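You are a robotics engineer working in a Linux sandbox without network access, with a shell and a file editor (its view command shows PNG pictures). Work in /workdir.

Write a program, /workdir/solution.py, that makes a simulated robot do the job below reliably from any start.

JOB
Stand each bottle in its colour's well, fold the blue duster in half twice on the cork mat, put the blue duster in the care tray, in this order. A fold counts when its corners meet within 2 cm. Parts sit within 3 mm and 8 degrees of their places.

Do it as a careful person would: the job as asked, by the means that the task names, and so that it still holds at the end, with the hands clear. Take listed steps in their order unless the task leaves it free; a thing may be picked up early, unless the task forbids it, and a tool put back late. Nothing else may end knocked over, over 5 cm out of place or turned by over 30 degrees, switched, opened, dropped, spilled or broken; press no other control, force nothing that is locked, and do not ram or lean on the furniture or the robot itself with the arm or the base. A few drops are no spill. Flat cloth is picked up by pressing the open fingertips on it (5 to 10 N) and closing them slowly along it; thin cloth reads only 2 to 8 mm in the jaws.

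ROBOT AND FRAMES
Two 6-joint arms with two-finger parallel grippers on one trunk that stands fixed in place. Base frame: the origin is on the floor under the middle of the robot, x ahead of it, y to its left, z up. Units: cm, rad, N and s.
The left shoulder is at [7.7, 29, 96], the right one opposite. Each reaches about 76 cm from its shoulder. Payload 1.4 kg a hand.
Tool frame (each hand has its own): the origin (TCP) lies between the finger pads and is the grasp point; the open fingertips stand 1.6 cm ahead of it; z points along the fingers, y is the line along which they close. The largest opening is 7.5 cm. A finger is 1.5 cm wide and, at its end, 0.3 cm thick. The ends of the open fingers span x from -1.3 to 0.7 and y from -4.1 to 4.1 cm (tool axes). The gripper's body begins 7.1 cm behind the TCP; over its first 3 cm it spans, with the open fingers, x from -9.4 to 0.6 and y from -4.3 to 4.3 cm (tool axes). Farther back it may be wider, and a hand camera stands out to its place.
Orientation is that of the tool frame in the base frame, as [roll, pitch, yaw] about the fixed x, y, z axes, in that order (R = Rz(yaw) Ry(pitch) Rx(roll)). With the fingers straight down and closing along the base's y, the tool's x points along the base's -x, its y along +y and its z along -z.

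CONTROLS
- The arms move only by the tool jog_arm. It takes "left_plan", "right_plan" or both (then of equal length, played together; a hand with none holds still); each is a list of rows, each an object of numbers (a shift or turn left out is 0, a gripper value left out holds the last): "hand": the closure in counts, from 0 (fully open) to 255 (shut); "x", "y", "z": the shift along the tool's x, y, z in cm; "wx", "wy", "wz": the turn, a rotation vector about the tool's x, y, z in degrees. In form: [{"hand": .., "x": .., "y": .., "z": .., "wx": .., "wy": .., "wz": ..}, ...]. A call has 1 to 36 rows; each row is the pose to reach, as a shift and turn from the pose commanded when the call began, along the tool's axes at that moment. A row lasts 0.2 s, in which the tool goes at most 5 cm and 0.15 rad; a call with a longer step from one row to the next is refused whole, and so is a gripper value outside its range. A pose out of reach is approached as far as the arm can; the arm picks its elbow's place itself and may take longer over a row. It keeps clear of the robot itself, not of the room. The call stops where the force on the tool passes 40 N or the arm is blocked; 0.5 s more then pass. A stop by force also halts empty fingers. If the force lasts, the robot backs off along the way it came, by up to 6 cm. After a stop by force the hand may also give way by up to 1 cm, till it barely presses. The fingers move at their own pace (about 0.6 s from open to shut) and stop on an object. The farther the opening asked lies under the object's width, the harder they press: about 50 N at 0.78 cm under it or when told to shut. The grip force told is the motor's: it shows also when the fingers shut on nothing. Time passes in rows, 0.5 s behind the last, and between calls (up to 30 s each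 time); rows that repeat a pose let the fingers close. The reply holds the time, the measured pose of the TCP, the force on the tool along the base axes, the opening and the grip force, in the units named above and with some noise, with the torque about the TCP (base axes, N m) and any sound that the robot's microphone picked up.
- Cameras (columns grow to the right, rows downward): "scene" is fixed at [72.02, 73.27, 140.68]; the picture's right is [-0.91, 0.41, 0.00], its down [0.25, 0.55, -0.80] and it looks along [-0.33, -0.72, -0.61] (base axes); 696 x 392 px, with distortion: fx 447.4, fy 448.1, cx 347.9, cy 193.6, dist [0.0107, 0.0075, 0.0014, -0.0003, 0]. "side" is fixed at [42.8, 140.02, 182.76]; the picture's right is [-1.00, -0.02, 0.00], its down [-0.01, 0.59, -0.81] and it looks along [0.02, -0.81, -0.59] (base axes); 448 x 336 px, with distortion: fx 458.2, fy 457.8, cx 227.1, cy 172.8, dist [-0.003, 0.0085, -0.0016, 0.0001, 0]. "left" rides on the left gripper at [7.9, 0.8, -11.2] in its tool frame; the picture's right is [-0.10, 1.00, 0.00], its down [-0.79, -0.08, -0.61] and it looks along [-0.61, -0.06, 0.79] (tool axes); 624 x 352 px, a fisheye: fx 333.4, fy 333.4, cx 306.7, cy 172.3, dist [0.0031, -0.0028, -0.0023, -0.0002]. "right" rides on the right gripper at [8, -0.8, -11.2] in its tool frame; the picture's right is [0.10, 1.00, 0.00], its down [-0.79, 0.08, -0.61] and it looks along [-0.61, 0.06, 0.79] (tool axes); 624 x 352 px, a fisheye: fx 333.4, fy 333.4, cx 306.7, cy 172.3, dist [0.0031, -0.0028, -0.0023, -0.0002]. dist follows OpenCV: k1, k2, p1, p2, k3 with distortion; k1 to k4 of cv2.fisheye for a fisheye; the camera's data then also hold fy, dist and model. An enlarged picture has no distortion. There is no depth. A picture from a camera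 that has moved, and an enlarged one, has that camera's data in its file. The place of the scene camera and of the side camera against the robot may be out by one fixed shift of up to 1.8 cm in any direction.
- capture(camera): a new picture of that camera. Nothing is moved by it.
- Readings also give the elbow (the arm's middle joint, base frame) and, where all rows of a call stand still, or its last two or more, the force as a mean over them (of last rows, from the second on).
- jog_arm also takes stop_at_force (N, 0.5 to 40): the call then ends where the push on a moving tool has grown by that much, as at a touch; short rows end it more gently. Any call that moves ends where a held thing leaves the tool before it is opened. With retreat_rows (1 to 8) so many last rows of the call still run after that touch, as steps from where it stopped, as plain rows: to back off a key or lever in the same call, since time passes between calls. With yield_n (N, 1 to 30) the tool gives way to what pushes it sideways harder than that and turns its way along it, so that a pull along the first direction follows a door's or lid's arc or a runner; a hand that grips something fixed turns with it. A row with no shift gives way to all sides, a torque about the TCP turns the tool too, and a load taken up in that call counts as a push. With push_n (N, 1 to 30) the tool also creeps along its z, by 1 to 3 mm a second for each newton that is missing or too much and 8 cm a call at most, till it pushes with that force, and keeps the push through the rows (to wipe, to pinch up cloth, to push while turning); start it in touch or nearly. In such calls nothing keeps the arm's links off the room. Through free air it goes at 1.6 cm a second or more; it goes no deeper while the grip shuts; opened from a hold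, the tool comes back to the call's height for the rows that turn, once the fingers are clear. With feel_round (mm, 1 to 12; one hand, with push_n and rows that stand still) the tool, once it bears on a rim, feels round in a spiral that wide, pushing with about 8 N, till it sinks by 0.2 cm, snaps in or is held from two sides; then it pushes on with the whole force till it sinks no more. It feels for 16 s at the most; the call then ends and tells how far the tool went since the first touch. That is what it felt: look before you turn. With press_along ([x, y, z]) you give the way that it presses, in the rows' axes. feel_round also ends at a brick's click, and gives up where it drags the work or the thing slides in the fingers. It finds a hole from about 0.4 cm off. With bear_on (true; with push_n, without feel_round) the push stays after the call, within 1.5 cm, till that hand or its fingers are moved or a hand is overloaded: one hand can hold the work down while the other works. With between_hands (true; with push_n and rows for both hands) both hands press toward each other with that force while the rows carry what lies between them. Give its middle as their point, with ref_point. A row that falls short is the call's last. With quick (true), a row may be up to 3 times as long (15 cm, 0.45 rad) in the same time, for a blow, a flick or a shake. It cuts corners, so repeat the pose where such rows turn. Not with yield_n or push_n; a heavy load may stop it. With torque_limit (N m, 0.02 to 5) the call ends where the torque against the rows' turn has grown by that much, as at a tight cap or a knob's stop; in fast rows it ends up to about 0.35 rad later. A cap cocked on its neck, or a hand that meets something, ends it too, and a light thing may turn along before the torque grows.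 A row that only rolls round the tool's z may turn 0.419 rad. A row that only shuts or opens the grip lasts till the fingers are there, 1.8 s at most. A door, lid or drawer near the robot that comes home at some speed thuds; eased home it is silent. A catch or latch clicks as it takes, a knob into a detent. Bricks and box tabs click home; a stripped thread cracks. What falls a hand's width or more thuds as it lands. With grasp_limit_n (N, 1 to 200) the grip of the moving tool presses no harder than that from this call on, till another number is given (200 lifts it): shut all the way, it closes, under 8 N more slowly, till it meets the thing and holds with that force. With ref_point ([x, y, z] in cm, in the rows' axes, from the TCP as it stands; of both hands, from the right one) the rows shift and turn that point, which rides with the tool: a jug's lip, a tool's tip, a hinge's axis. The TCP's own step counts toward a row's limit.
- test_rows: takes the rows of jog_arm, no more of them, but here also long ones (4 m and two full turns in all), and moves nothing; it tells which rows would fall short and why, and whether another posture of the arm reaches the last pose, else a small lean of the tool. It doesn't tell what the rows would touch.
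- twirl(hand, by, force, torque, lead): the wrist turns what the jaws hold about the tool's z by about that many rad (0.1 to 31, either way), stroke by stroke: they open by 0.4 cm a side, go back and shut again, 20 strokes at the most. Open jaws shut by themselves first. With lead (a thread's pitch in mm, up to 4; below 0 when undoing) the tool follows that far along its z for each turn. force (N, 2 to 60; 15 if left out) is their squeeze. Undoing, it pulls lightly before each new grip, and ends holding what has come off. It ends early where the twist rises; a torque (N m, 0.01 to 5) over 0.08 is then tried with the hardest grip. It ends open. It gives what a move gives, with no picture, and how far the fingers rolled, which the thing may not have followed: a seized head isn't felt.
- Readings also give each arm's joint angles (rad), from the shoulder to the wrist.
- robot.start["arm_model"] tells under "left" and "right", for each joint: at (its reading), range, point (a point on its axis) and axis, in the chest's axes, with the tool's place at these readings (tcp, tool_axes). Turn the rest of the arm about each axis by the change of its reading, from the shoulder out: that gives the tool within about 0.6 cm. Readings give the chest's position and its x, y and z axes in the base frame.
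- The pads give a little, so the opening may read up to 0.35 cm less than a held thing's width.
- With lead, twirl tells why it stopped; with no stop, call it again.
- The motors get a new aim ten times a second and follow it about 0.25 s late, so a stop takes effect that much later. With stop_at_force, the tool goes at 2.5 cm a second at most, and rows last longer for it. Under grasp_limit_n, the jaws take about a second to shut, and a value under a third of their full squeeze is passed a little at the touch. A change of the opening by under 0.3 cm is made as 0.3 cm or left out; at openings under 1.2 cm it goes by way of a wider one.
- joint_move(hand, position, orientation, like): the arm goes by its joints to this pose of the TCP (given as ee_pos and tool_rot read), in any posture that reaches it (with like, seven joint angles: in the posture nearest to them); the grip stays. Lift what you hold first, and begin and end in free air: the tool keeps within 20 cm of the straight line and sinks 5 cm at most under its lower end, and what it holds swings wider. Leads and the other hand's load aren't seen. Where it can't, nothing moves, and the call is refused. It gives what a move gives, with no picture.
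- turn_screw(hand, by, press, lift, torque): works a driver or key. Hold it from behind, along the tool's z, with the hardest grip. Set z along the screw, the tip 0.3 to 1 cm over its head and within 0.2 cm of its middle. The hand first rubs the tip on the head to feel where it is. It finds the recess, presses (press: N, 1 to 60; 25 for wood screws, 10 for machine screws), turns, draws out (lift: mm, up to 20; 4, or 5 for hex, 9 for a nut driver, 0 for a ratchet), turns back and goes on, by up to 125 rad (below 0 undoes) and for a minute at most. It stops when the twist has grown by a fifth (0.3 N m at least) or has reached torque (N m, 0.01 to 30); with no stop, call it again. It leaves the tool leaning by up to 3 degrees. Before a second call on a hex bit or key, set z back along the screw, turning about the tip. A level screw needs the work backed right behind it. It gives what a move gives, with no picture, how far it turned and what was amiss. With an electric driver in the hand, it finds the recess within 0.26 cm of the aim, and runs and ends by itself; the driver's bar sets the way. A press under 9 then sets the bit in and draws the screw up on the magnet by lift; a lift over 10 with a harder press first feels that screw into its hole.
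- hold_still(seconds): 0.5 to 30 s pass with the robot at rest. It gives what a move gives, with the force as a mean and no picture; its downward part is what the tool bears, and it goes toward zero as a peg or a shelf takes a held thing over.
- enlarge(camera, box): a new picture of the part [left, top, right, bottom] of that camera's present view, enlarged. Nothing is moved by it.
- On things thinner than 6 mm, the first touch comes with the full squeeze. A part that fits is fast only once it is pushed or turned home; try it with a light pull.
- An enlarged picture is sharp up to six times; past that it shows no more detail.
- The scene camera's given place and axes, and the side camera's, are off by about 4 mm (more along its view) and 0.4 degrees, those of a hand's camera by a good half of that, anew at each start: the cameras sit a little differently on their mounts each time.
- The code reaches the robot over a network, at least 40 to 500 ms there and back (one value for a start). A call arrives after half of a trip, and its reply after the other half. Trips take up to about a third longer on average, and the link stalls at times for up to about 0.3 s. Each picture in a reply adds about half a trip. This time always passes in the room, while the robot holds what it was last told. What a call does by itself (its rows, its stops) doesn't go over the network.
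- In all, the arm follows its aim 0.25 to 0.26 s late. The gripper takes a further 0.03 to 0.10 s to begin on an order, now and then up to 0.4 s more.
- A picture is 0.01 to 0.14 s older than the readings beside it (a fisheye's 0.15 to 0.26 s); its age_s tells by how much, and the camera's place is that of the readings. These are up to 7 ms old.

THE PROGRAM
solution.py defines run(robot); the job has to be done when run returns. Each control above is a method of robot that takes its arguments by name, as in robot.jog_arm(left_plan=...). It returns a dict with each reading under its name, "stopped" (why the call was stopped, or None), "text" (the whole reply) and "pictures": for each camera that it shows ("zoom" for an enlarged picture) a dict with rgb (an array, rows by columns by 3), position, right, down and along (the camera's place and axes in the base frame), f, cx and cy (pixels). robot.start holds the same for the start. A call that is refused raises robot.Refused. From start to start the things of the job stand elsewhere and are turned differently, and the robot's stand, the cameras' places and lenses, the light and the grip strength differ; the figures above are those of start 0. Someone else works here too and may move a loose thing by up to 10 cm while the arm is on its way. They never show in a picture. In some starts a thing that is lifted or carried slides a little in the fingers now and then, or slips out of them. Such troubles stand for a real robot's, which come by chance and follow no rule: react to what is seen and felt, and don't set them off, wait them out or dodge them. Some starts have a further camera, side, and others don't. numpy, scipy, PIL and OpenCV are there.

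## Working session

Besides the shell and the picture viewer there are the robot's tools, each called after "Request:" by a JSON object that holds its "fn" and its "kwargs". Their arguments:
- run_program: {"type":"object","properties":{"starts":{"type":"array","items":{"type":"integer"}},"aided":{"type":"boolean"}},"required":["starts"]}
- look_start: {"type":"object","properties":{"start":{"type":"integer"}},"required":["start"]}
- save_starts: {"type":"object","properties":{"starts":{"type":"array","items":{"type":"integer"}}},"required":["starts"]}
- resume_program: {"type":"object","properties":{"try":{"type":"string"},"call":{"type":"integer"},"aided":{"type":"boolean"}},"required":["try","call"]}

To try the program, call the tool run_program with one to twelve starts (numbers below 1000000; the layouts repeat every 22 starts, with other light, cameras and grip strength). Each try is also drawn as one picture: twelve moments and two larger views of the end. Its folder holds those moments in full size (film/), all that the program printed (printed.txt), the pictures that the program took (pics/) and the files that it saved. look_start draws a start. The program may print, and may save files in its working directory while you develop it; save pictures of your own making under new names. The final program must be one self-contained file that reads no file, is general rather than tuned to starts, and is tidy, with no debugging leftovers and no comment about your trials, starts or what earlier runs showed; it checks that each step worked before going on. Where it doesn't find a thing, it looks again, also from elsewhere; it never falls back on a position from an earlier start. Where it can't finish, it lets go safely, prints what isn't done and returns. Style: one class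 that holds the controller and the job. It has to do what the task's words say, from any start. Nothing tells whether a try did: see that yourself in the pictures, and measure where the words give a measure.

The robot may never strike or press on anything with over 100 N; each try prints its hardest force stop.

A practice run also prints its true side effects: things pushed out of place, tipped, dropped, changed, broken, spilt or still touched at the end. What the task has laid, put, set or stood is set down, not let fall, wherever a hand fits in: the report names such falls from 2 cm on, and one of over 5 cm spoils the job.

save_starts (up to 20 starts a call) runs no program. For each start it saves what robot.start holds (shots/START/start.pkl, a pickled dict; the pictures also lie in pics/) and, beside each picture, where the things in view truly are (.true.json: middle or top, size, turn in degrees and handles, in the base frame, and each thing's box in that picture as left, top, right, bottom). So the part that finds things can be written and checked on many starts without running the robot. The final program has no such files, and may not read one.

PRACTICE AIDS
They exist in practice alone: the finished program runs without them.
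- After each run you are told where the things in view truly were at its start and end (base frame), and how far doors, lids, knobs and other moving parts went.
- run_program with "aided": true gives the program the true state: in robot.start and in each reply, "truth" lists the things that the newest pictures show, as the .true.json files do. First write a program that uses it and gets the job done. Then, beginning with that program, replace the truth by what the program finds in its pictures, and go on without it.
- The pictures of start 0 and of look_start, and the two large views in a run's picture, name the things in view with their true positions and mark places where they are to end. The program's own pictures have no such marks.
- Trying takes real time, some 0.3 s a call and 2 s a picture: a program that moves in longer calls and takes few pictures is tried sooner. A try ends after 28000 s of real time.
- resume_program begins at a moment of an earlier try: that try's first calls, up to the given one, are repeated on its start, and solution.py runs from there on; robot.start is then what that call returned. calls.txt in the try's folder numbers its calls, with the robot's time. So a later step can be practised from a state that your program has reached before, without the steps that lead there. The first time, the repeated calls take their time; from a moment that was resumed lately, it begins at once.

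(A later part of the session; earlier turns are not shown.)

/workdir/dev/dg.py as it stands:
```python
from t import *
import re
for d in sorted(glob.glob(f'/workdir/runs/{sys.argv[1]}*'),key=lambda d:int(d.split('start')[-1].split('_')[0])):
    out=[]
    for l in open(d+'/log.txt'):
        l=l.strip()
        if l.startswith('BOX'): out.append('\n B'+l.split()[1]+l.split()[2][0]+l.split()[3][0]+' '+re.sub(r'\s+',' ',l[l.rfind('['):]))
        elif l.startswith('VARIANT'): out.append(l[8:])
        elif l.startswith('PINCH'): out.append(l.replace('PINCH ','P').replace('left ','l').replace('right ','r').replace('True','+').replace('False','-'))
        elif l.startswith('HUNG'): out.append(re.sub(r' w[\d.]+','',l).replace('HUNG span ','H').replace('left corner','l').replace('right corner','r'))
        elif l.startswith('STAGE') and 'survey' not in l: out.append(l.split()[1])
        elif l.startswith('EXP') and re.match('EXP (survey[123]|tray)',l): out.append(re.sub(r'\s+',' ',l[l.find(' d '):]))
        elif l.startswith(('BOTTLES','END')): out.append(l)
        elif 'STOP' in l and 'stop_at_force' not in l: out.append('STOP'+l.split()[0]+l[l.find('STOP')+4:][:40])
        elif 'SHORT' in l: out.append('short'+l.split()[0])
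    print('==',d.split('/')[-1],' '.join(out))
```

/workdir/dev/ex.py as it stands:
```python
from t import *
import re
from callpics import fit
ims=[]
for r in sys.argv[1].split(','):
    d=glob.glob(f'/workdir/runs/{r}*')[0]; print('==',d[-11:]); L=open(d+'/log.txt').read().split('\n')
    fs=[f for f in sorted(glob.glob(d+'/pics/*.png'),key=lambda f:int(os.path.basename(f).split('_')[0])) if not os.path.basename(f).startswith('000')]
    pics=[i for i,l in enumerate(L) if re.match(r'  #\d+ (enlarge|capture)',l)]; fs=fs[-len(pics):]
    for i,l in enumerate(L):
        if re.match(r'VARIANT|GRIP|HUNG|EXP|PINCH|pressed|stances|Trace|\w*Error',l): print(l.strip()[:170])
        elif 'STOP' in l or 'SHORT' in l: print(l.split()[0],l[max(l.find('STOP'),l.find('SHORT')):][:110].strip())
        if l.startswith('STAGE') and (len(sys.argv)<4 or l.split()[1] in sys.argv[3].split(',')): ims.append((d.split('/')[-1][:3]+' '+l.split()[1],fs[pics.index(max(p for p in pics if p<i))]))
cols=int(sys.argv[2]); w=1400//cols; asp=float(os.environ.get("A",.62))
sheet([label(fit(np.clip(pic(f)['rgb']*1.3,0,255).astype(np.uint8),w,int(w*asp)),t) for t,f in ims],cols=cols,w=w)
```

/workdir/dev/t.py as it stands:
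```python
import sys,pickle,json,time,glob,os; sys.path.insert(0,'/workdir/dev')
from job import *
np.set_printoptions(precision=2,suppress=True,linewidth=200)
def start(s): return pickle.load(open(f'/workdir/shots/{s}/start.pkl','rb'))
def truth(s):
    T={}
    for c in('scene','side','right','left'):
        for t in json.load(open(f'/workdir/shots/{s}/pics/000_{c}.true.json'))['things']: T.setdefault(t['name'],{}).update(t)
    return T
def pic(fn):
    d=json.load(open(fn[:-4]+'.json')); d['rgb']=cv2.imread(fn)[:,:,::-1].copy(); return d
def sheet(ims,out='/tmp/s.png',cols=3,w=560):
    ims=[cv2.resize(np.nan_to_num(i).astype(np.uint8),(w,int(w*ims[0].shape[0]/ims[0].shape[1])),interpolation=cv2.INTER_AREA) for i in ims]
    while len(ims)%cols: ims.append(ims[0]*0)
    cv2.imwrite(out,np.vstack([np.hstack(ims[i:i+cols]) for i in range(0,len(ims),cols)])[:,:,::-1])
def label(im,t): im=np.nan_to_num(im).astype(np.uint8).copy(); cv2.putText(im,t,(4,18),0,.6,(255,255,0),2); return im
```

Request:
{"fn": "run_program", "kwargs": {"starts": [66,67,68,69,70,71,72,73,74,76,81,87], "aided": true}}

```text
start 66: the program ran to its end; ended at 500 s after 293 calls; force stops 0; side effects: none; picture: runs/086_start66/film.png
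truly, at the start (base frame, cm): polish bottle middle [60.3, -3.1, 79.4], turned 21.0 degrees; fret oil bottle middle [45.8, -1.0, 79.4], turned -101.0 degrees; cleaner bottle middle [34.6, -4.4, 79.4], turned -170.0 degrees; blue duster middle [57.3, 24.2, 76.6], its own corners [[60.4, 27.3, 74.4], [51.8, 30.9, 74.4], [59.2, 29.2, 75.8], [55.2, 12.4, 74.4]], 18% lying open; cork mat top [53.0, 22.5, 74.3], turned -90.0 degrees; care tray top [44.0, -20.0, 74.6], turned -90.0 degrees; care tray middle [47.0, -20.0, 75.5], turned -90.0 degrees
truly, at the end (base frame, cm): polish bottle middle [58.7, -12.6, 80.0], turned -44.0 degrees; fret oil bottle middle [58.6, -19.9, 80.0], turned -114.0 degrees; cleaner bottle middle [58.6, -27.4, 80.0], turned 152.0 degrees; blue duster middle [44.1, -20.3, 75.0], its own corners [[49.9, -12.2, 74.7], [50.5, -12.8, 74.7], [51.1, -13.4, 74.7], [49.7, -13.0, 76.6]], 26% lying open; cork mat top [53.0, 22.5, 74.3], turned -90.0 degrees; care tray top [44.0, -20.0, 74.6], turned -90.0 degrees; care tray middle [47.0, -20.0, 75.5], turned -90.0 degrees

start 67: the program ran to its end; ended at 506 s after 231 calls; force stops 0; side effects: ck cloth is still touched; picture: runs/086_start67/film.png
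truly, at the start (base frame, cm): polish bottle middle [36.6, -9.1, 79.4], turned -17.0 degrees; fret oil bottle middle [50.4, -6.0, 79.4], turned 73.0 degrees; cleaner bottle middle [56.0, -9.0, 79.4], turned -85.0 degrees; blue duster middle [54.5, 13.8, 76.4], its own corners [[59.6, 14.2, 74.4], [54.1, 20.9, 74.5], [54.9, 22.1, 79.4], [47.4, 2.8, 74.4]], 25% lying open; cork mat top [53.0, 17.5, 74.3], turned -90.0 degrees; care tray top [44.0, -25.0, 74.6], turned -90.0 degrees; care tray middle [47.0, -25.0, 75.5], turned -90.0 degrees
truly, at the end (base frame, cm): polish bottle middle [58.6, -17.6, 80.0], turned -37.0 degrees; fret oil bottle middle [58.6, -24.9, 80.0], turned 108.0 degrees; cleaner bottle middle [58.7, -32.4, 80.0], turned -112.0 degrees; blue duster middle [58.9, 10.5, 77.5], its own corners [[56.1, 10.1, 83.2], [48.7, 14.3, 74.4], [55.6, 13.4, 84.5], [51.5, 17.0, 74.4]], 21% lying open; cork mat top [53.0, 17.5, 74.3], turned -90.0 degrees; care tray top [44.0, -25.0, 74.6], turned -90.0 degrees; care tray middle [47.0, -25.0, 75.5], turned -90.0 degrees; white plug middle [51.6, 50.0, 74.6], turned 90.0 degrees; red plug middle [42.0, 49.2, 74.6], turned 90.0 degrees; green plug middle [46.8, 52.6, 74.6], turned 90.0 degrees
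")
job.Unfinished: the duster could not be folded and put in the tray

start 68: the program ran to its end; ended at 487 s after 275 calls; force stops 0; side effects: ck cloth is still touched; picture: runs/086_start68/film.png
truly, at the start (base frame, cm): polish bottle middle [38.9, -4.5, 79.4], turned -165.0 degrees; fret oil bottle middle [68.2, -3.2, 79.4], turned 66.0 degrees; cleaner bottle middle [50.7, -3.7, 79.4], turned -107.0 degrees; blue duster middle [51.1, 23.3, 76.3], its own corners [[55.8, 24.5, 74.4], [50.4, 32.4, 74.4], [57.0, 26.4, 76.4], [45.1, 11.9, 74.4]], 22% lying open; cork mat top [53.0, 22.5, 74.3], turned -90.0 degrees; care tray top [44.0, -20.0, 74.6], turned -90.0 degrees; care tray middle [47.0, -20.0, 75.5], turned -90.0 degrees
truly, at the end (base frame, cm): polish bottle middle [51.6, -19.4, 80.0], turned 179.0 degrees; fret oil bottle middle [51.7, -26.6, 80.0], turned 23.0 degrees; cleaner bottle middle [51.9, -34.2, 80.0], turned -134.0 degrees; blue duster middle [58.4, 14.8, 83.1], its own corners [[62.5, 14.9, 82.7], [56.0, 24.4, 80.9], [62.3, 15.6, 83.4], [53.3, 10.9, 74.5]], 14% lying open; cork mat top [53.0, 22.5, 74.3], turned -90.0 degrees; care tray top [37.2, -26.8, 74.6], turned -90.0 degrees; care tray middle [40.2, -26.8, 75.5], turned -90.0 degrees; white plug middle [51.6, 55.0, 74.6], turned 90.0 degrees; red plug middle [42.0, 54.2, 74.6], turned 90.0 degrees; green plug middle [46.8, 57.6, 74.6], turned 90.0 degrees
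")
job.Unfinished: the duster could not be folded and put in the tray

start 69: the program ran to its end; ended at 540 s after 359 calls; force stops 0; side effects: none; picture: runs/086_start69/film.png
truly, at the start (base frame, cm): polish bottle middle [26.8, -6.0, 79.4], turned -110.0 degrees; fret oil bottle middle [59.5, -8.3, 79.4], turned 10.0 degrees; cleaner bottle middle [36.2, -9.1, 79.4], turned -19.0 degrees; blue duster middle [51.9, 11.7, 76.5], its own corners [[57.0, 14.3, 74.4], [50.8, 20.2, 74.4], [39.7, 10.8, 74.4], [49.4, -0.3, 74.5]], 25% lying open; cork mat top [48.0, 17.5, 74.3], turned -90.0 degrees; care tray top [39.0, -25.0, 74.6], turned -90.0 degrees; care tray middle [42.0, -25.0, 75.5], turned -90.0 degrees; red plug middle [37.0, 49.2, 74.6], turned 90.0 degrees
truly, at the end (base frame, cm): polish bottle middle [53.6, -17.6, 80.0], turned -145.0 degrees; fret oil bottle middle [53.6, -25.0, 80.0], turned 30.0 degrees; cleaner bottle middle [53.6, -32.3, 80.0], turned -56.0 degrees; blue duster middle [43.2, 10.5, 75.1], its own corners [[51.8, 16.7, 75.0], [49.4, 16.9, 74.4], [50.1, 16.3, 74.4], [49.3, 14.0, 74.4]], 27% lying open; cork mat top [48.0, 17.5, 74.3], turned -90.0 degrees; care tray top [39.0, -25.0, 74.6], turned -90.0 degrees; care tray middle [42.0, -25.0, 75.5], turned -90.0 degrees
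")
job.Unfinished: the duster could not be folded and put in the tray

start 70: the program ran to its end; ended at 452 s after 276 calls; force stops 0; side effects: ck cloth is still touched; picture: runs/086_start70/film.png
truly, at the start (base frame, cm): polish bottle middle [37.4, -1.9, 79.4], turned 148.0 degrees; fret oil bottle middle [57.1, -3.9, 79.4], turned -33.0 degrees; cleaner bottle middle [44.4, -4.2, 79.4], turned -89.0 degrees; blue duster middle [61.3, 23.6, 76.3], its own corners [[66.2, 26.1, 74.7], [57.7, 30.4, 74.4], [67.0, 19.7, 77.0], [62.8, 12.9, 74.4]], 22% lying open; cork mat top [58.0, 22.5, 74.3], turned -90.0 degrees; care tray top [49.0, -20.0, 74.6], turned -90.0 degrees; care tray middle [52.0, -20.0, 75.5], turned -90.0 degrees; red plug middle [47.0, 54.2, 74.6], turned 90.0 degrees; yellow plug middle [42.2, 55.2, 74.6], turned 90.0 degrees
truly, at the end (base frame, cm): polish bottle middle [63.6, -12.6, 80.0], turned 123.0 degrees; fret oil bottle middle [63.6, -20.0, 80.0], turned -27.0 degrees; cleaner bottle middle [63.6, -27.4, 80.0], turned -120.0 degrees; blue duster middle [63.7, 14.9, 82.8], its own corners [[67.8, 18.6, 83.9], [60.9, 20.3, 78.7], [62.3, 7.1, 74.5], [69.5, 16.5, 74.4]], 13% lying open; cork mat top [58.0, 22.5, 74.3], turned -90.0 degrees; care tray top [49.0, -20.0, 74.6], turned -90.0 degrees; care tray middle [52.0, -20.0, 75.5], turned -90.0 degrees; white plug middle [56.6, 55.0, 74.6], turned 90.0 degrees; red plug middle [47.0, 54.2, 74.6], turned 90.0 degrees; green plug middle [51.8, 57.6, 74.6], turned 90.0 degrees; yellow plug middle [42.2, 55.2, 74.6], turned 90.0 degrees
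")
job.Unfinished: the duster could not be folded and put in the tray

start 71: the program ran to its end; ended at 512 s after 278 calls; force stops 0; side effects: ck cloth is still touched; picture: runs/086_start71/film.png
truly, at the start (base frame, cm): polish bottle middle [43.8, -18.8, 79.4], turned 171.0 degrees; fret oil bottle middle [65.6, -21.1, 79.4], turned -22.0 degrees; cleaner bottle middle [34.6, -19.6, 79.4], turned -89.0 degrees; blue duster middle [57.9, 6.8, 76.3], its own corners [[62.2, 9.3, 74.4], [54.8, 17.7, 75.1], [61.8, 12.3, 78.0], [55.3, -4.3, 74.6]], 20% lying open; cork mat top [53.0, 7.5, 74.3], turned -90.0 degrees; care tray top [44.0, -35.0, 74.6], turned -90.0 degrees; care tray middle [47.0, -35.0, 75.5], turned -90.0 degrees; red plug middle [42.0, 39.2, 74.6], turned 90.0 degrees; yellow plug middle [37.2, 40.2, 74.6], turned 90.0 degrees
truly, at the end (base frame, cm): polish bottle middle [58.4, -27.7, 80.0], turned 157.0 degrees; fret oil bottle middle [58.6, -35.1, 80.0], turned -73.0 degrees; cleaner bottle middle [58.6, -42.3, 80.0], turned -124.0 degrees; blue duster middle [52.6, 0.6, 75.2], its own corners [[59.5, -1.3, 76.6], [56.1, 13.0, 78.3], [37.0, 11.4, 75.3], [50.8, -10.7, 76.4]], 61% lying open; cork mat top [53.0, 7.5, 74.3], turned -90.0 degrees; care tray top [44.0, -35.0, 74.6], turned -90.0 degrees; care tray middle [47.0, -35.0, 75.5], turned -90.0 degrees; white plug middle [51.6, 40.0, 74.6], turned 90.0 degrees; red plug middle [42.0, 39.2, 74.6], turned 90.0 degrees; green plug middle [46.8, 42.6, 74.6], turned 90.0 degrees; yellow plug middle [37.2, 40.2, 74.6], turned 90.0 degrees
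")
job.Unfinished: the duster could not be folded and put in the tray

start 72: the program ran to its end; ended at 544 s after 294 calls; force stops 0; side effects: none; picture: runs/086_start72/film.png
truly, at the start (base frame, cm): polish bottle middle [38.0, -14.0, 79.4], turned 101.0 degrees; fret oil bottle middle [56.8, -13.3, 79.4], turned 69.0 degrees; cleaner bottle middle [31.1, -12.1, 79.4], turned -44.0 degrees; blue duster middle [42.4, 9.8, 76.3], its own corners [[46.7, 12.6, 74.4], [38.6, 17.5, 74.4], [48.0, 14.9, 77.4], [41.0, -2.4, 74.5]], 21% lying open; cork mat top [48.0, 12.5, 74.3], turned -90.0 degrees; care tray top [39.0, -30.0, 74.6], turned -90.0 degrees; care tray middle [42.0, -30.0, 75.5], turned -90.0 degrees
truly, at the end (base frame, cm): polish bottle middle [53.6, -22.7, 80.0], turned 83.0 degrees; fret oil bottle middle [53.6, -30.1, 80.0], turned 13.0 degrees; cleaner bottle middle [53.6, -37.3, 80.0], turned -88.0 degrees; blue duster middle [43.6, 6.4, 75.6], its own corners [[49.5, 10.5, 75.3], [48.7, 6.4, 74.4], [50.3, 13.7, 77.0], [50.0, 12.3, 75.0]], 25% lying open; cork mat top [48.0, 12.5, 74.3], turned -90.0 degrees; care tray top [39.0, -30.0, 74.6], turned -90.0 degrees; care tray middle [42.0, -30.0, 75.5], turned -90.0 degrees
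")
job.Unfinished: the duster could not be folded and put in the tray

start 73: the program ran to its end; ended at 504 s after 290 calls; force stops 0; side effects: ck cloth is still touched; picture: runs/086_start73/film.png
truly, at the start (base frame, cm): polish bottle middle [58.4, -8.8, 79.4], turned 146.0 degrees; fret oil bottle middle [48.4, -8.1, 79.4], turned -87.0 degrees; cleaner bottle middle [40.6, -8.2, 79.4], turned 144.0 degrees; blue duster middle [44.8, 15.0, 76.7], its own corners [[49.9, 16.2, 74.4], [46.0, 26.1, 75.4], [51.0, 19.2, 79.0], [37.0, 4.3, 74.4]], 23% lying open; care tray top [39.0, -25.0, 74.6], turned -90.0 degrees; care tray middle [42.0, -25.0, 75.5], turned -90.0 degrees
truly, at the end (base frame, cm): polish bottle middle [53.6, -17.7, 80.0], turned 139.0 degrees; fret oil bottle middle [53.6, -25.1, 80.0], turned -50.0 degrees; cleaner bottle middle [53.6, -32.3, 80.0], turned 109.0 degrees; blue duster middle [57.2, 11.7, 75.7], its own corners [[57.7, -0.8, 78.8], [58.8, 3.5, 78.6], [61.7, 22.5, 75.3], [44.6, 18.4, 74.6]], 33% lying open; cork mat top [48.0, 17.5, 74.3], turned -90.0 degrees; care tray top [39.0, -25.0, 74.6], turned -90.0 degrees; care tray middle [42.0, -25.0, 75.5], turned -90.0 degrees; white plug middle [46.6, 50.0, 74.6], turned 90.0 degrees; red plug middle [37.0, 49.2, 74.6], turned 90.0 degrees; green plug middle [41.8, 52.6, 74.6], turned 90.0 degrees; yellow plug middle [32.2, 50.2, 74.6], turned 90.0 degrees
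")
job.Unfinished: the duster could not be folded and put in the tray

start 74: the program ran to its end; ended at 527 s after 246 calls; force stops 0; side effects: ck cloth is still touched; picture: runs/086_start74/film.png
truly, at the start (base frame, cm): polish bottle middle [38.1, -13.2, 79.4], turned -179.0 degrees; fret oil bottle middle [50.8, -12.9, 79.4], turned -22.0 degrees; cleaner bottle middle [30.2, -11.8, 79.4], turned 33.0 degrees; blue duster middle [52.9, 13.8, 75.9], its own corners [[55.2, 16.8, 74.4], [46.4, 18.3, 74.7], [55.9, 18.8, 75.4], [56.6, 1.1, 74.5]], 22% lying open; cork mat top [53.0, 12.5, 74.3], turned -90.0 degrees; care tray top [44.0, -30.0, 74.6], turned -90.0 degrees; care tray middle [47.0, -30.0, 75.5], turned -90.0 degrees
truly, at the end (base frame, cm): polish bottle middle [58.6, -22.6, 80.0], turned 161.0 degrees; fret oil bottle middle [58.6, -30.0, 80.0], turned 14.0 degrees; cleaner bottle middle [58.6, -37.4, 80.0], turned -12.0 degrees; blue duster middle [54.8, 6.5, 75.4], its own corners [[55.6, 17.7, 74.9], [43.1, 10.8, 74.4], [55.1, -6.5, 80.7], [45.6, 6.2, 74.4]], 39% lying open; cork mat top [53.0, 12.5, 74.3], turned -90.0 degrees; care tray top [44.0, -30.0, 74.6], turned -90.0 degrees; care tray middle [47.0, -30.0, 75.5], turned -90.0 degrees; white plug middle [51.6, 45.0, 74.6], turned 90.0 degrees; red plug middle [42.0, 44.2, 74.6], turned 90.0 degrees; green plug middle [46.8, 47.6, 74.6], turned 90.0 degrees; yellow plug middle [37.2, 45.2, 74.6], turned 90.0 degrees
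")
job.Unfinished: the duster could not be folded and put in the tray

start 76: the program ran to its end; ended at 498 s after 307 calls; force stops 0; side effects: none; picture: runs/086_start76/film.png
truly, at the start (base frame, cm): polish bottle middle [32.8, -7.0, 79.4], turned 170.0 degrees; fret oil bottle middle [39.6, -8.7, 79.4], turned 59.0 degrees; cleaner bottle middle [25.4, -8.4, 79.4], turned 154.0 degrees; blue duster middle [47.6, 14.9, 76.4], its own corners [[50.7, 17.2, 74.4], [42.5, 23.2, 74.4], [51.4, 21.6, 76.2], [45.7, 3.2, 74.4]], 20% lying open; cork mat top [43.0, 17.5, 74.3], turned -90.0 degrees; care tray top [34.0, -25.0, 74.6], turned -90.0 degrees; care tray middle [37.0, -25.0, 75.5], turned -90.0 degrees
truly, at the end (base frame, cm): polish bottle middle [48.6, -17.6, 80.0], turned 146.0 degrees; fret oil bottle middle [48.6, -25.0, 80.0], turned -4.0 degrees; cleaner bottle middle [48.6, -32.4, 80.0], turned 85.0 degrees; blue duster middle [43.2, 10.5, 75.2], its own corners [[51.1, 15.6, 74.4], [48.7, 17.1, 74.4], [50.3, 17.4, 74.4], [49.9, 16.5, 76.4]], 26% lying open; cork mat top [43.0, 17.5, 74.3], turned -90.0 degrees; care tray top [34.0, -25.0, 74.6], turned -90.0 degrees; care tray middle [37.0, -25.0, 75.5], turned -90.0 degrees
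")
job.Unfinished: the duster could not be folded and put in the tray

start 81: the program ran to its end; ended at 494 s after 296 calls; force stops 0; side effects: none; picture: runs/086_start81/film.png
truly, at the start (base frame, cm): polish bottle middle [47.1, -18.9, 79.4], turned 166.0 degrees; fret oil bottle middle [59.4, -19.2, 79.4], turned 62.0 degrees; cleaner bottle middle [24.8, -18.8, 79.4], turned -129.0 degrees; blue duster middle [46.0, 4.2, 76.0], its own corners [[48.8, 6.9, 74.4], [40.2, 7.9, 74.4], [49.1, 10.4, 79.1], [49.4, -7.8, 74.5]], 22% lying open; cork mat top [48.0, 7.5, 74.3], turned -90.0 degrees; care tray top [39.0, -35.0, 74.6], turned -90.0 degrees; care tray middle [42.0, -35.0, 75.5], turned -90.0 degrees; red plug middle [37.0, 39.2, 74.6], turned 90.0 degrees; yellow plug middle [32.2, 40.2, 74.6], turned 90.0 degrees
truly, at the end (base frame, cm): polish bottle middle [53.6, -27.6, 80.0], turned 160.0 degrees; fret oil bottle middle [53.6, -35.0, 80.0], turned -13.0 degrees; cleaner bottle middle [53.6, -42.3, 80.0], turned -173.0 degrees; blue duster middle [43.6, 0.9, 75.4], its own corners [[50.5, 4.5, 74.4], [50.2, 9.3, 74.4], [46.8, 10.6, 74.8], [50.2, 6.2, 74.4]], 26% lying open; cork mat top [48.0, 7.5, 74.3], turned -90.0 degrees; care tray top [39.0, -35.0, 74.6], turned -90.0 degrees; care tray middle [42.0, -35.0, 75.5], turned -90.0 degrees
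")
job.Unfinished: the duster could not be folded and put in the tray

start 87: the program ran to its end; ended at 488 s after 282 calls; force stops 0; side effects: ck cloth is still touched; picture: runs/086_start87/film.png
truly, at the start (base frame, cm): polish bottle middle [36.7, -16.1, 79.4], turned 9.0 degrees; fret oil bottle middle [56.8, -18.7, 79.4], turned 40.0 degrees; cleaner bottle middle [46.0, -18.0, 79.4], turned 161.0 degrees; blue duster middle [64.0, 3.7, 75.8], its own corners [[68.5, 5.3, 74.4], [62.2, 11.3, 74.4], [55.9, 7.1, 74.4], [61.5, -8.9, 74.4]], 28% lying open; cork mat top [58.0, 7.5, 74.3], turned -90.0 degrees; care tray top [49.0, -35.0, 74.6], turned -90.0 degrees; care tray middle [52.0, -35.0, 75.5], turned -90.0 degrees
truly, at the end (base frame, cm): polish bottle middle [63.6, -27.6, 80.0], turned -14.0 degrees; fret oil bottle middle [63.6, -35.0, 80.0], turned -16.0 degrees; cleaner bottle middle [63.6, -42.4, 80.0], turned 132.0 degrees; blue duster middle [62.5, 1.3, 79.9], its own corners [[61.1, -7.9, 74.4], [58.2, 5.8, 86.3], [61.7, -1.1, 74.6], [62.1, 3.0, 80.2]], 14% lying open; cork mat top [58.0, 7.5, 74.3], turned -90.0 degrees; care tray top [49.0, -35.0, 74.6], turned -90.0 degrees; care tray middle [52.0, -35.0, 75.5], turned -90.0 degrees; white plug middle [56.6, 40.0, 74.6], turned 90.0 degrees; red plug middle [47.0, 39.2, 74.6], turned 90.0 degrees; green plug middle [51.8, 42.6, 74.6], turned 90.0 degrees; yellow plug middle [42.2, 40.2, 74.6], turned 90.0 degrees
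")
job.Unfinished: the duster could not be folded and put in the tray
```

```bash
cd /workdir/dev; python3 dg.py 086 | cut -c1-260
```

```text
== 086_start66 {iron: 1} 
 B0NN [ 9.13 17.59] 0.76 P+ rw0.17 P+ lw0.36 H30.9 l1 d2.0 r3 d2.0 
 B0lN [20.33 24.25] 0.70 P+ rw0.17 H22.7 l1 d2.1 r2 d0.6 
 B0rN [22.96 22.22] 0.82 P+ lw0.22 H25.9 l3 d0.3 r2 d0.6 
 B0l0 [29.2 28.8] 0.96 
 B0N0 [29.2 29.4] 1.00 STOP#205 stopped in row 15 (left hand): the held P+ lw0.22 rw0.24 pinched1 hung1 
 B1N1 [14.12 29.97] 1.01  d [ 0.9 1.7 27.3 28.1 29. 29.8] 3D [ 2.1 29.8] P- lw6.98 ironed P- rw6.96 ironed 
 B1N1 [14.41 29.48] 1.00  d [ 0.8 1.1 27.6 28.4 28.4 29.2] 3D [ 1.6 29.2] P+ lw0.31 Pwalk 0.34 Pwalk 0.38 pinched2 hung2 
 B2N2 [14.42 14.96] 1.00  d [0.4 1.1 1.1 1.5 1.5 1.9] 3D [1.4 2. ] P+ rw0.6 pinched3 in3 
 Btray[- [16.44 17.24] 0.98 tray  d [0.8 0.8 0.8 0.8 1.5 1.7] 3D [0.8 2.4] END ok 497.00 1434.72
== 086_start67 {deep: 3.30, ridge3: 0.50} 
 B0NN [18.23 13.18] 0.84 P+ rw0.22 P- lw4.51 H0.0 r3 d3.5 
 B0rN [19.08 13.02] 0.78 P+ lw0.34 H30.5 l1 d2.6 r3 d4.2 
 B0lN [22.54 21.89] 0.74 P+ rw0.29 H22.6 l1 d2.7 r0 d2.1 
 B0rN [15.81 27.33] 0.63 P+ lw0.29 H18.7 l3 d2.5 r0 d2.0 
 B0lN [20.72 11.59] 0.76 P+ rw0.36 H30.3 l3 d2.6 r1 d2.9 
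 B0rN [11.7 26.1] 0.77 P+ lw0.26 H19.3 l0 d3.4 r1 d2.9 
 B0lN [19.64 12.09] 0.75 short#220 P- rw4.49 short#226 P- rw4.49 H0.0 l2 d3.5
== 086_start68 {deep: 4.50} STOP#78 stopped in row 6 (right hand): the held STOP#95 stopped in row 4 (right hand): the arm  
 B0NN [10. 21.35] 0.86 P- rw4.48 STOP#161 stopped in row 11 (left hand): the held P+ lw0.61 H0.0 l2 d4.9 
 B0lN [8.28 7.49] 0.93 H0.0 l2 d4.9 
 B0lN [8.69 6.72] 0.94 H0.0 l2 d4.9 
 B0lN [8.68 7.05] 0.92 H0.0 l2 d4.8 
 B0lN [8.68 7.01] 0.94 H0.0 l2 d4.8 
 B0lN [8.99 7.02] 0.94 H0.0 l2 d4.9 
 B0lN [8.89 7.01] 0.95 H0.0 l2 d4.8 
 B0lN [8.52 6.42] 0.96 H0.0 l2 d4.9 
 B0lN [9.38 7.28] 0.93 H0.0 l2 d4.9 
 B0lN [9.13 7.01] 0.91 H0.0 l2 d4.9 
 B0lN [8.89 6.92] 0.95 H0.0 l2 d4.9 
 B0lN [9.03 7.01] 0.93 H0.0 l2 d4.9 
 B0lN [8.78 6.92] 0.94 H0.0 l2 d4.9
== 086_start69 {iron: 1, walk: ((4, 1.10), (7.30, 1.60), (10, 2.00)), ridge3: 0.50} 
 B0NN [16.95 14.19] 0.79 P+ rw0.17 P+ lw0.32 H32.4 l1 d1.6 r3 d0.4 
 B0lN [21.46 26.79] 0.73 P+ rw0.17 H21.6 l1 d1.7 r2 d0.4 
 B0rN [25.3 26.89] 0.93 
 B0NN [29.03 27.37] 0.89 P+ rw0.28 P+ lw0.21 H26.1 l0 d0.1 r3 d0.8 
 B0l0 [29.1 29.24] 0.95 
 B0N0 [29.2 29.4] 0.98 P+ lw0.17 rw0.21 pinched1 hung1 
 B1N1 [14.2 29.4] 1.00  d [ 1.6 2.9 25.9 27.3 27.7 29. ] 3D [ 2.9 29. ] P- lw7.03 ironed P- rw6.96 ironed 
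 B1N1 [14.2 29. ] 1.00  d [ 0.5 3.3 26.9 27.4 28.6 29.1] 3D [ 3.3 29.1] P+ lw0.35 Pwalk 0.35 Pwalk 0.32 Pwalk 0.32 pinched2 hung2
== 086_start70 {deep: 3.30, walk: ((4, 1.10), (7.30, 1.60), (10, 2.00))} short#111 
 B0NN [ 8.4 19.6] 0.92 STOP#153 stopped in row 14 (left hand): the held P+ lw0.62 H0.0 l0 d5.7 
 B0lN [ 6.23 13.07] 0.93 H0.0 l0 d5.4 
 B0lN [ 6.24 13.03] 0.92 H0.0 l0 d5.5 
 B0lN [ 6.29 13.09] 0.90 H0.0 l0 d5.5 
 B0lN [ 6.05 11.76] 0.89 H0.0 l0 d5.4 
 B0lN [ 8.2 13.2] 0.82 H0.0 l0 d5.3 
 B0lN [ 8.2 12.8] 0.83 H0.0 l0 d5.2 
 B0lN [ 7.36 13.62] 0.85 H0.0 l0 d5.3 
 B0lN [ 7.8 13. ] 0.81 H0.0 l0 d5.2 
 B0lN [ 7.26 14.02] 0.85 H0.0 l0 d5.3 
 B0lN [ 7.1 13.65] 0.84 H0.0 l0 d5.2 
 B0lN [ 7.12 13.39] 0.85 H0.0 l0 d5.2 
 B0lN [ 7.2 13.06] 0.82 H0.0 l0 d5.1 
 B0lN [ 6.99 13.53] 0.85 H0.0 l0 d5.1
== 086_start71 {deep: 4.50, walk: ((4, 1.10), (7.30, 1.60), (10, 2.00)), ridge3: 0.50} 
 B0NN [ 7.98 19.23] 0.88 P+ rw0.39 P+ lw0.74 H17.1 l2 d4.3 r3 d4.2 
 B0lN [ 7.44 10.45] 0.76 short#137 P+ rw0.23 H15.1 l2 d5.2 r2 d11.2 
 B0rN [14.13 23.25] 0.75 P+ lw0.2 H11.3 l3 d3.5 r2 d11.5 
 B0lN [20.82 14.98] 0.93 P+ rw0.2 H21.2 l3 d3.7 r0 d6.2 
 B0rN [18.19 24.78] 0.80 P+ lw0.2 H16.1 l1 d4.3 r0 d6.4 
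 B0lN [21.17 21.65] 0.90 P+ rw0.27 H20.6 l1 d4.3 r2 d4.1 
 B0rN [22.49 22.64] 0.95 P+ lw0.2 H17.8 l3 d4.5 r2 d3.8 
 B0lN [19.45 21.82] 0.92 P+ rw0.16 H16.3 l3 d4.0 r0 d4.6 
 B0rN [15.82 22.52] 0.96 P+ lw0.2 H15.8 l1 d4.4 r0 d4.3
== 086_start72 {iron: 1} 
 B0NN [ 8.4 19.2] 0.91 P+ rw0.29 P+ lw0.28 H27.8 l1 d2.0 r3 d4.5 
 B0lN [ 9.68 18.06] 0.83 P+ rw0.16 H21.0 l1 d2.0 r0 d0.5 
 B0rN [22.36 27.94] 0.92 P+ lw0.2 H24.8 l3 d0.9 r0 d0.5 
 B0l0 [29. 28.8] 0.98 
 B0NN [29.17 27.79] 1.00 P+ rw0.23 P+ lw0.24 H23.9 l2 d0.2 r1 d1.2 
 B0l0 [26.14 29.43] 0.98 
 B0N0 [26.3 29.12] 0.99 P+ lw0.23 rw0.19 pinched1 hung1 
 B1N1 [14.45 29.38] 0.99  d [ 2. 2.3 23.9 25.5 26.2 27.8] 3D [ 3.5 27.8] P- lw7.06 ironed P- rw7.02 ironed 
 B1N1 [14.5 28.99] 1.00  d [ 2.1 2.7 24.1 25.6 26.7 28.3] 3D [ 3.4 28.3] P+ lw0.41 Pwalk 0.71 Pwalk 0.79 pinched2 hung2
== 086_start73 {deep: 3.30, ridge3: 0.50} 
 B0NN [10.01 21. ] 0.83 P+ rw0.16 P+ lw0.3 H28.0 l1 d3.9 r3 d3.2 
 B0lN [18.47 22.47] 0.76 P+ rw0.24 H20.5 l1 d3.9 r2 d3.2 
 B0rN [23.01 20.53] 0.90 P+ lw0.22 H22.6 l3 d2.5 r2 d3.0 
 B0lN [21.83 24.8 ] 0.92 P+ rw0.27 H17.2 l3 d3.7 r0 d1.3 
 B0rN [23.13 22.15] 0.95 short#200 P- lw0.0 short#213 P- lw0.0 H0.0 r0 d1.3 
 B0rN [24.64 11.85] 0.86 short#225 short#227 short#228 P- lw4.51 P+ lw0.41 short#240 H27.8 l2 d2.8 r0 d1.6 
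 B0lN [17.6 22.82] 0.72 short#252 P- rw0.0 short#266 P- rw4.51 H0.0 l2 d2.7 
 B0lN [10.41 7.06] 0.85 P+ rw0.49 H16.4 l2 d2.6 r1 d1.2
== 086_start74 {deep: 4.50} 
 B0NN [ 8.86 21.33] 0.86 P+ rw0.51 P+ lw0.74 H13.9 l0 d4.1 r3 d4.5 
 B0lN [ 5.68 11.27] 0.79 P+ rw0.31 H11.3 l0 d3.5 r2 d7.4 
 B0rN [ 9.27 24.03] 0.74 H0.0 r2 d8.2 
 B0rN [ 7.65 11.57] 0.84 P+ lw0.35 H14.7 l1 d5.7 r2 d9.1 
 B0lN [10.33 13.4 ] 0.92 P- rw0.0 P+ rw0.23 H11.0 l1 d5.7 r0 d11.4 
 B0rN [13.69 21.78] 0.74 P+ lw0.27 H10.1 l0 d4.5 r0 d12.7 
 B0lN [13.26 21.03] 0.86 STOP#238 stopped in row 14 (right hand): the hel P+ rw0.27 H16.0 l0 d4.4 r2 d5.9
== 086_start76 {iron: 1, walk: ((4, 1.10), (7.30, 1.60), (10, 2.00)), ridge3: 0.50} 
 B0NN [ 8.26 19.65] 0.78 P+ rw0.15 P+ lw0.3 H32.5 l1 d1.7 r3 d0.8 
 B0lN [20.34 19.65] 0.62 P+ rw0.11 H20.1 l1 d1.9 r0 d0.3 
 B0rN [24.2 19.39] 0.82 P+ lw0.23 H25.7 l3 d0.7 r0 d0.4 
 B0l0 [28.8 29.92] 0.96 
 B0N0 [28.91 29.22] 1.00 P+ lw0.19 rw0.23 pinched1 hung1 
 B1N1 [14.4 29.2] 1.00  d [ 0.9 2.8 26.8 27. 29.3 29.6] 3D [ 2.8 29.6] P- lw6.99 ironed P- rw6.95 ironed 
 B1N1 [14.46 28.67] 1.00  d [ 0.8 1.8 27.1 27.2 28.9 29. ] 3D [ 2.6 29. ] P+ lw0.3 Pwalk 0.34 Pwalk 0.34 Pwalk 0.34 pinched2 hung2
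== 086_start81 {deep: 3.30, walk: ((4, 1.10), (7.30, 1.60), (10, 2.00))} 
 B0NN [ 7.98 20.8 ] 0.90 P+ rw0.26 STOP#134 stopped in row 12 (left hand): the held P+ lw0.29 H21.6 l1 d7.7 r3 d2.3 
 B0lN [14.54 24.28] 0.81 short#153 P+ rw0.23 H15.1 l1 d8.0 r2 d3.7 
 B0rN [18.87 20.83] 0.86 P+ lw0.2 H20.0 l3 d3.1 r2 d3.8 
 B0lN [23.19 21.16] 0.96 P+ rw0.23 H17.4 l3 d3.4 r0 d3.6 
 B0rN [21.69 23.27] 0.97 P+ lw0.2 H21.9 l1 d3.2 r0 d3.3 
 B0lN [24.98 28.4 ] 0.94 
 B0N0 [25.18 28.71] 0.95 P+ lw0.29 rw0.2 pinched1 hung1 
 B1N1 [14.91 28.91] 0.96  d [ 3.4 6. 25.1 26.7 28.5 30.2] 3D [ 6. 30.2] STOP#266 stopped in row 19 (left hand): the held P+ lw0.26 Pwalk 0.35 Pwalk 0.35 Pwalk 0.29 pinched2 hung2
== 086_start87 {deep: 4.50, walk: ((4, 1.10), (7.30, 1.60), (10, 2.00)), ridge3: 0.50} 
 B0NN [11.27 21.39] 0.88 P+ rw0.49 P+ lw0.32 H16.7 l2 d4.0 r3 d4.2 
 B0lN [19.89 16.98] 0.77 P+ rw0.29 H21.7 l2 d3.9 r0 d4.0 
 B0rN [ 9.01 19.22] 0.90 P+ lw0.38 H13.2 l3 d4.1 r0 d4.0 
 B0lN [14.93 10.23] 0.79 P- rw4.46 H0.0 l3 d3.9 
 B0lN [6.96 6.22] 0.81 H0.0 l3 d4.1 
 B0lN [6.31 7.17] 0.83 H0.0 l3 d4.2 
 B0lN [5.97 6.34] 0.84 H0.0 l3 d4.2 
 B0lN [5.41 6.53] 0.95 H0.0 l3 d4.3 
 B0lN [5.19 6.42] 0.95 H0.0 l3 d4.3 
 B0lN [5.81 6.27] 0.93 H0.0 l3 d4.4 
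 B0lN [5.79 6.34] 0.92 H0.0 l3 d4.4 
 B0lN [6.01 6.77] 0.93 H0.0 l3 d4.4
```

```bash
cd /workdir/dev; A=.62 python3 ex.py 086_start66,086_start69,086_start72,086_start76 4 survey1,hung2,survey2,tray | grep -E "==|EXP (survey1|ironed|pinched2|hung2|survey2|pinched3|in3|tray)" | cut -c1-150; python3 curls.py 086 >/tmp/c.txt 2>&1; cat /tmp/c.txt; A=.62 python3 ex.py 086_start66,086_start69,086_start72,086_start76 4 survey1,hung2,survey2,tray > /dev/null
```

```text
== 086_start66
EXP survey1 ((-4.60, 9.80, 0.10), (-4.90, -19.20, 0.70), (-4.50, -20.00, 0.70), (-4.80, 8.10, 1.30)) d [ 0.9  1.7 27.3 28.1 29.  29.8] 3D [ 2.1 29.8]
EXP ironed ((-4.50, 9.40, 0.10), (-5.00, -19.20, 0.70), (-4.50, -20.00, 0.70), (-3.80, 8.60, 1.30)) d [ 0.9  1.1 27.8 28.6 28.6 29.4] 3D [ 1.6 29.4]
EXP ironed ((-4.50, 9.40, 0.10), (-4.80, -19.00, 0.20), (-4.60, -19.80, 0.20), (-3.80, 8.60, 1.30)) d [ 0.8  1.1 27.6 28.4 28.4 29.2] 3D [ 1.6 29.2]
EXP survey1 ((-4.50, 9.40, 0.10), (-4.80, -19.00, 0.20), (-4.60, -19.80, 0.20), (-3.80, 8.60, 1.30)) d [ 0.8  1.1 27.6 28.4 28.4 29.2] 3D [ 1.6 29.2]
EXP pinched2 ((-6.40, 6.60, 0.10), (-6.40, -17.00, 0.30), (-6.30, -17.20, 0.50), (-6.20, 5.90, 1.40)) d [ 0.2  0.7 22.9 23.1 23.6 23.8] 3D [ 1.5 23.8]
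EXP hung2 ((-5.00, 2.30, 5.00), (-4.80, 1.70, 5.40), (-4.10, 0.80, 6.00), (-4.70, 4.60, 6.00)) d [0.6 1.1 1.7 2.3 2.9 3.8] 3D [1.3 3.8]
EXP survey2 ((-3.50, -0.50, 0.10), (-4.20, -1.80, 0.10), (-3.30, -2.40, 0.10), (-3.50, -0.90, 1.40)) d [0.4 1.1 1.1 1.5 1.5 1.9] 3D [1.4 2. ]
EXP pinched3 ((-3.50, -0.50, 0.10), (-4.10, -1.70, 0.10), (-3.20, -2.30, 0.10), (-3.50, -1.00, 1.40)) d [0.5 0.9 1.1 1.3 1.3 1.8] 3D [1.3 1.9]
EXP in3 ((-3.10, -34.70, 0.40), (-2.50, -35.40, 0.40), (-1.90, -35.90, 0.40), (-3.30, -35.50, 2.30)) d [0.8 0.8 0.8 0.9 1.5 1.7] 3D [0.9 2.4]
EXP tray ((-3.10, -34.70, 0.40), (-2.50, -35.30, 0.40), (-1.90, -35.90, 0.40), (-3.30, -35.50, 2.30)) d [0.8 0.8 0.8 0.8 1.5 1.7] 3D [0.8 2.4]
== 086_start69
EXP survey1 ((2.10, 9.60, 0.50), (-0.20, 7.80, 0.10), (2.10, -19.40, 0.10), (1.20, -18.10, 1.30)) d [ 1.6  2.9 25.9 27.3 27.7 29. ] 3D [ 2.9 29. ]
EXP ironed ((2.00, 9.70, 0.40), (-0.80, 7.90, 0.10), (2.10, -19.40, 0.10), (1.20, -18.10, 1.30)) d [ 1.6  3.3 26.1 27.5 27.8 29.1] 3D [ 3.3 29.1]
EXP ironed ((2.00, 9.70, 0.40), (-0.80, 7.90, 0.10), (1.80, -19.40, 0.10), (1.90, -18.90, 1.00)) d [ 0.5  3.3 26.9 27.4 28.6 29.1] 3D [ 3.3 29.1]
EXP survey1 ((2.00, 9.70, 0.40), (-0.80, 7.90, 0.10), (1.80, -19.40, 0.10), (1.90, -18.90, 1.00)) d [ 0.5  3.3 26.9 27.4 28.6 29.1] 3D [ 3.3 29.1]
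EXP pinched2 ((0.50, 7.30, 1.30), (-1.40, 6.70, 1.00), (-0.10, -16.20, 0.10), (-0.10, -15.80, 1.00)) d [ 0.4  2.  22.5 22.9 23.1 23.5] 3D [ 2.  23.5]
EXP hung2 ((1.10, 5.30, 4.80), (0.60, 3.90, 4.40), (1.90, 3.10, 4.40), (1.90, 1.70, 5.60)) d [1.4 1.5 1.5 2.3 2.6 3.7] 3D [1.5 3.8]
== 086_start72
EXP survey1 ((1.20, -18.30, 0.10), (1.20, -16.00, 2.80), (1.60, 9.50, 1.60), (0.40, 7.90, 0.80)) d [ 2.   2.3 23.9 25.5 26.2 27.8] 3D [ 3.5 27.8]
EXP ironed ((1.20, -18.30, 0.10), (1.20, -16.00, 2.80), (1.70, 9.20, 1.00), (0.30, 7.60, 0.40)) d [ 2.1  2.3 23.6 25.2 25.9 27.5] 3D [ 3.5 27.5]
EXP ironed ((1.60, -19.10, 0.10), (2.00, -16.40, 2.20), (1.70, 9.20, 1.00), (0.30, 7.60, 0.40)) d [ 2.1  2.7 24.1 25.6 26.7 28.3] 3D [ 3.4 28.3]
EXP survey1 ((1.60, -19.10, 0.10), (2.00, -16.40, 2.20), (1.70, 9.20, 1.00), (0.30, 7.60, 0.40)) d [ 2.1  2.7 24.1 25.6 26.7 28.3] 3D [ 3.4 28.3]
EXP pinched2 ((-0.20, -16.00, 0.10), (0.00, -13.60, 2.10), (-0.80, 8.50, 1.40), (-1.60, 7.20, 0.50)) d [ 1.5  2.4 20.9 22.1 23.2 24.5] 3D [ 3.1 24.5]
EXP hung2 ((0.80, 1.70, 5.70), (2.10, -0.20, 7.90), (1.50, 5.20, 5.50), (2.80, 4.30, 6.00)) d [1.6 2.3 3.3 3.6 4.6 5.4] 3D [3.2 5.9]
== 086_start76
EXP survey1 ((6.60, -19.60, 0.80), (5.80, -19.90, 0.10), (5.70, 9.70, 0.20), (4.80, 7.10, 0.60)) d [ 0.9  2.8 26.8 27.  29.3 29.6] 3D [ 2.8 29.6]
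EXP ironed ((6.60, -19.60, 0.80), (5.80, -19.90, 0.10), (5.70, 9.40, 0.20), (5.90, 7.60, 2.10)) d [ 0.9  1.8 27.2 27.5 29.  29.3] 3D [ 2.6 29.3]
EXP ironed ((6.50, -19.50, 0.60), (5.70, -19.60, 0.10), (5.70, 9.40, 0.20), (5.90, 7.60, 2.10)) d [ 0.8  1.8 27.1 27.2 28.9 29. ] 3D [ 2.6 29. ]
EXP survey1 ((6.50, -19.50, 0.60), (5.70, -19.60, 0.10), (5.70, 9.40, 0.20), (5.90, 7.60, 2.10)) d [ 0.8  1.8 27.1 27.2 28.9 29. ] 3D [ 2.6 29. ]
EXP pinched2 ((4.30, -16.80, 0.60), (4.10, -16.80, 0.10), (3.90, 7.00, 0.20), (3.50, 5.30, 2.20)) d [ 0.2  1.7 22.1 22.1 23.8 23.8] 3D [ 2.7 23.8]
EXP hung2 ((5.50, 2.50, 4.70), (5.20, 4.00, 4.20), (5.30, 4.50, 4.30), (5.50, 6.30, 7.00)) d [0.5 1.5 1.8 2.  2.3 3.8] 3D [1.6 4.4]
start66 l1r3 l1r2 l3r2 | c3FL 0.8,1.4,1.1 | c2FR -0.4,0.4,1.1 | c0NL 0.5,-0.0,0.8 | c1NR 0.7,0.2,0.1
start69 l1r3 l1r2 l0r3 | c0FL -0.2,0.5,0.8 | c3FR 1.0,1.4,1.0 | c1NL 1.2,1.6,2.2 | c2NR -0.1,0.2,0.6
start72 l1r3 l1r0 l3r0 l2r1 | c2FL 4.0,0.7,1.8 | c1FR 3.1,4.4,2.1 | c3NL 1.9,1.2,0.1 | c0NR 1.6,0.8,1.6
start76 l1r3 l1r0 l3r0 | c3FL 1.7,2.5,0.3 | c0FR 0.1,0.1,0.9 | c2NL 0.4,0.3,0.1 | c1NR 0.8,-0.1,0.1
start81 l1r3 l1r2 l3r2 l3r0 l1r0 | c1FL 4.8,0.7,1.7 | c0FR -1.2,3.3,0.3 | c2NL 3.8,-0.4,0.1 | c3NR 2.1,0.8,1.0
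```

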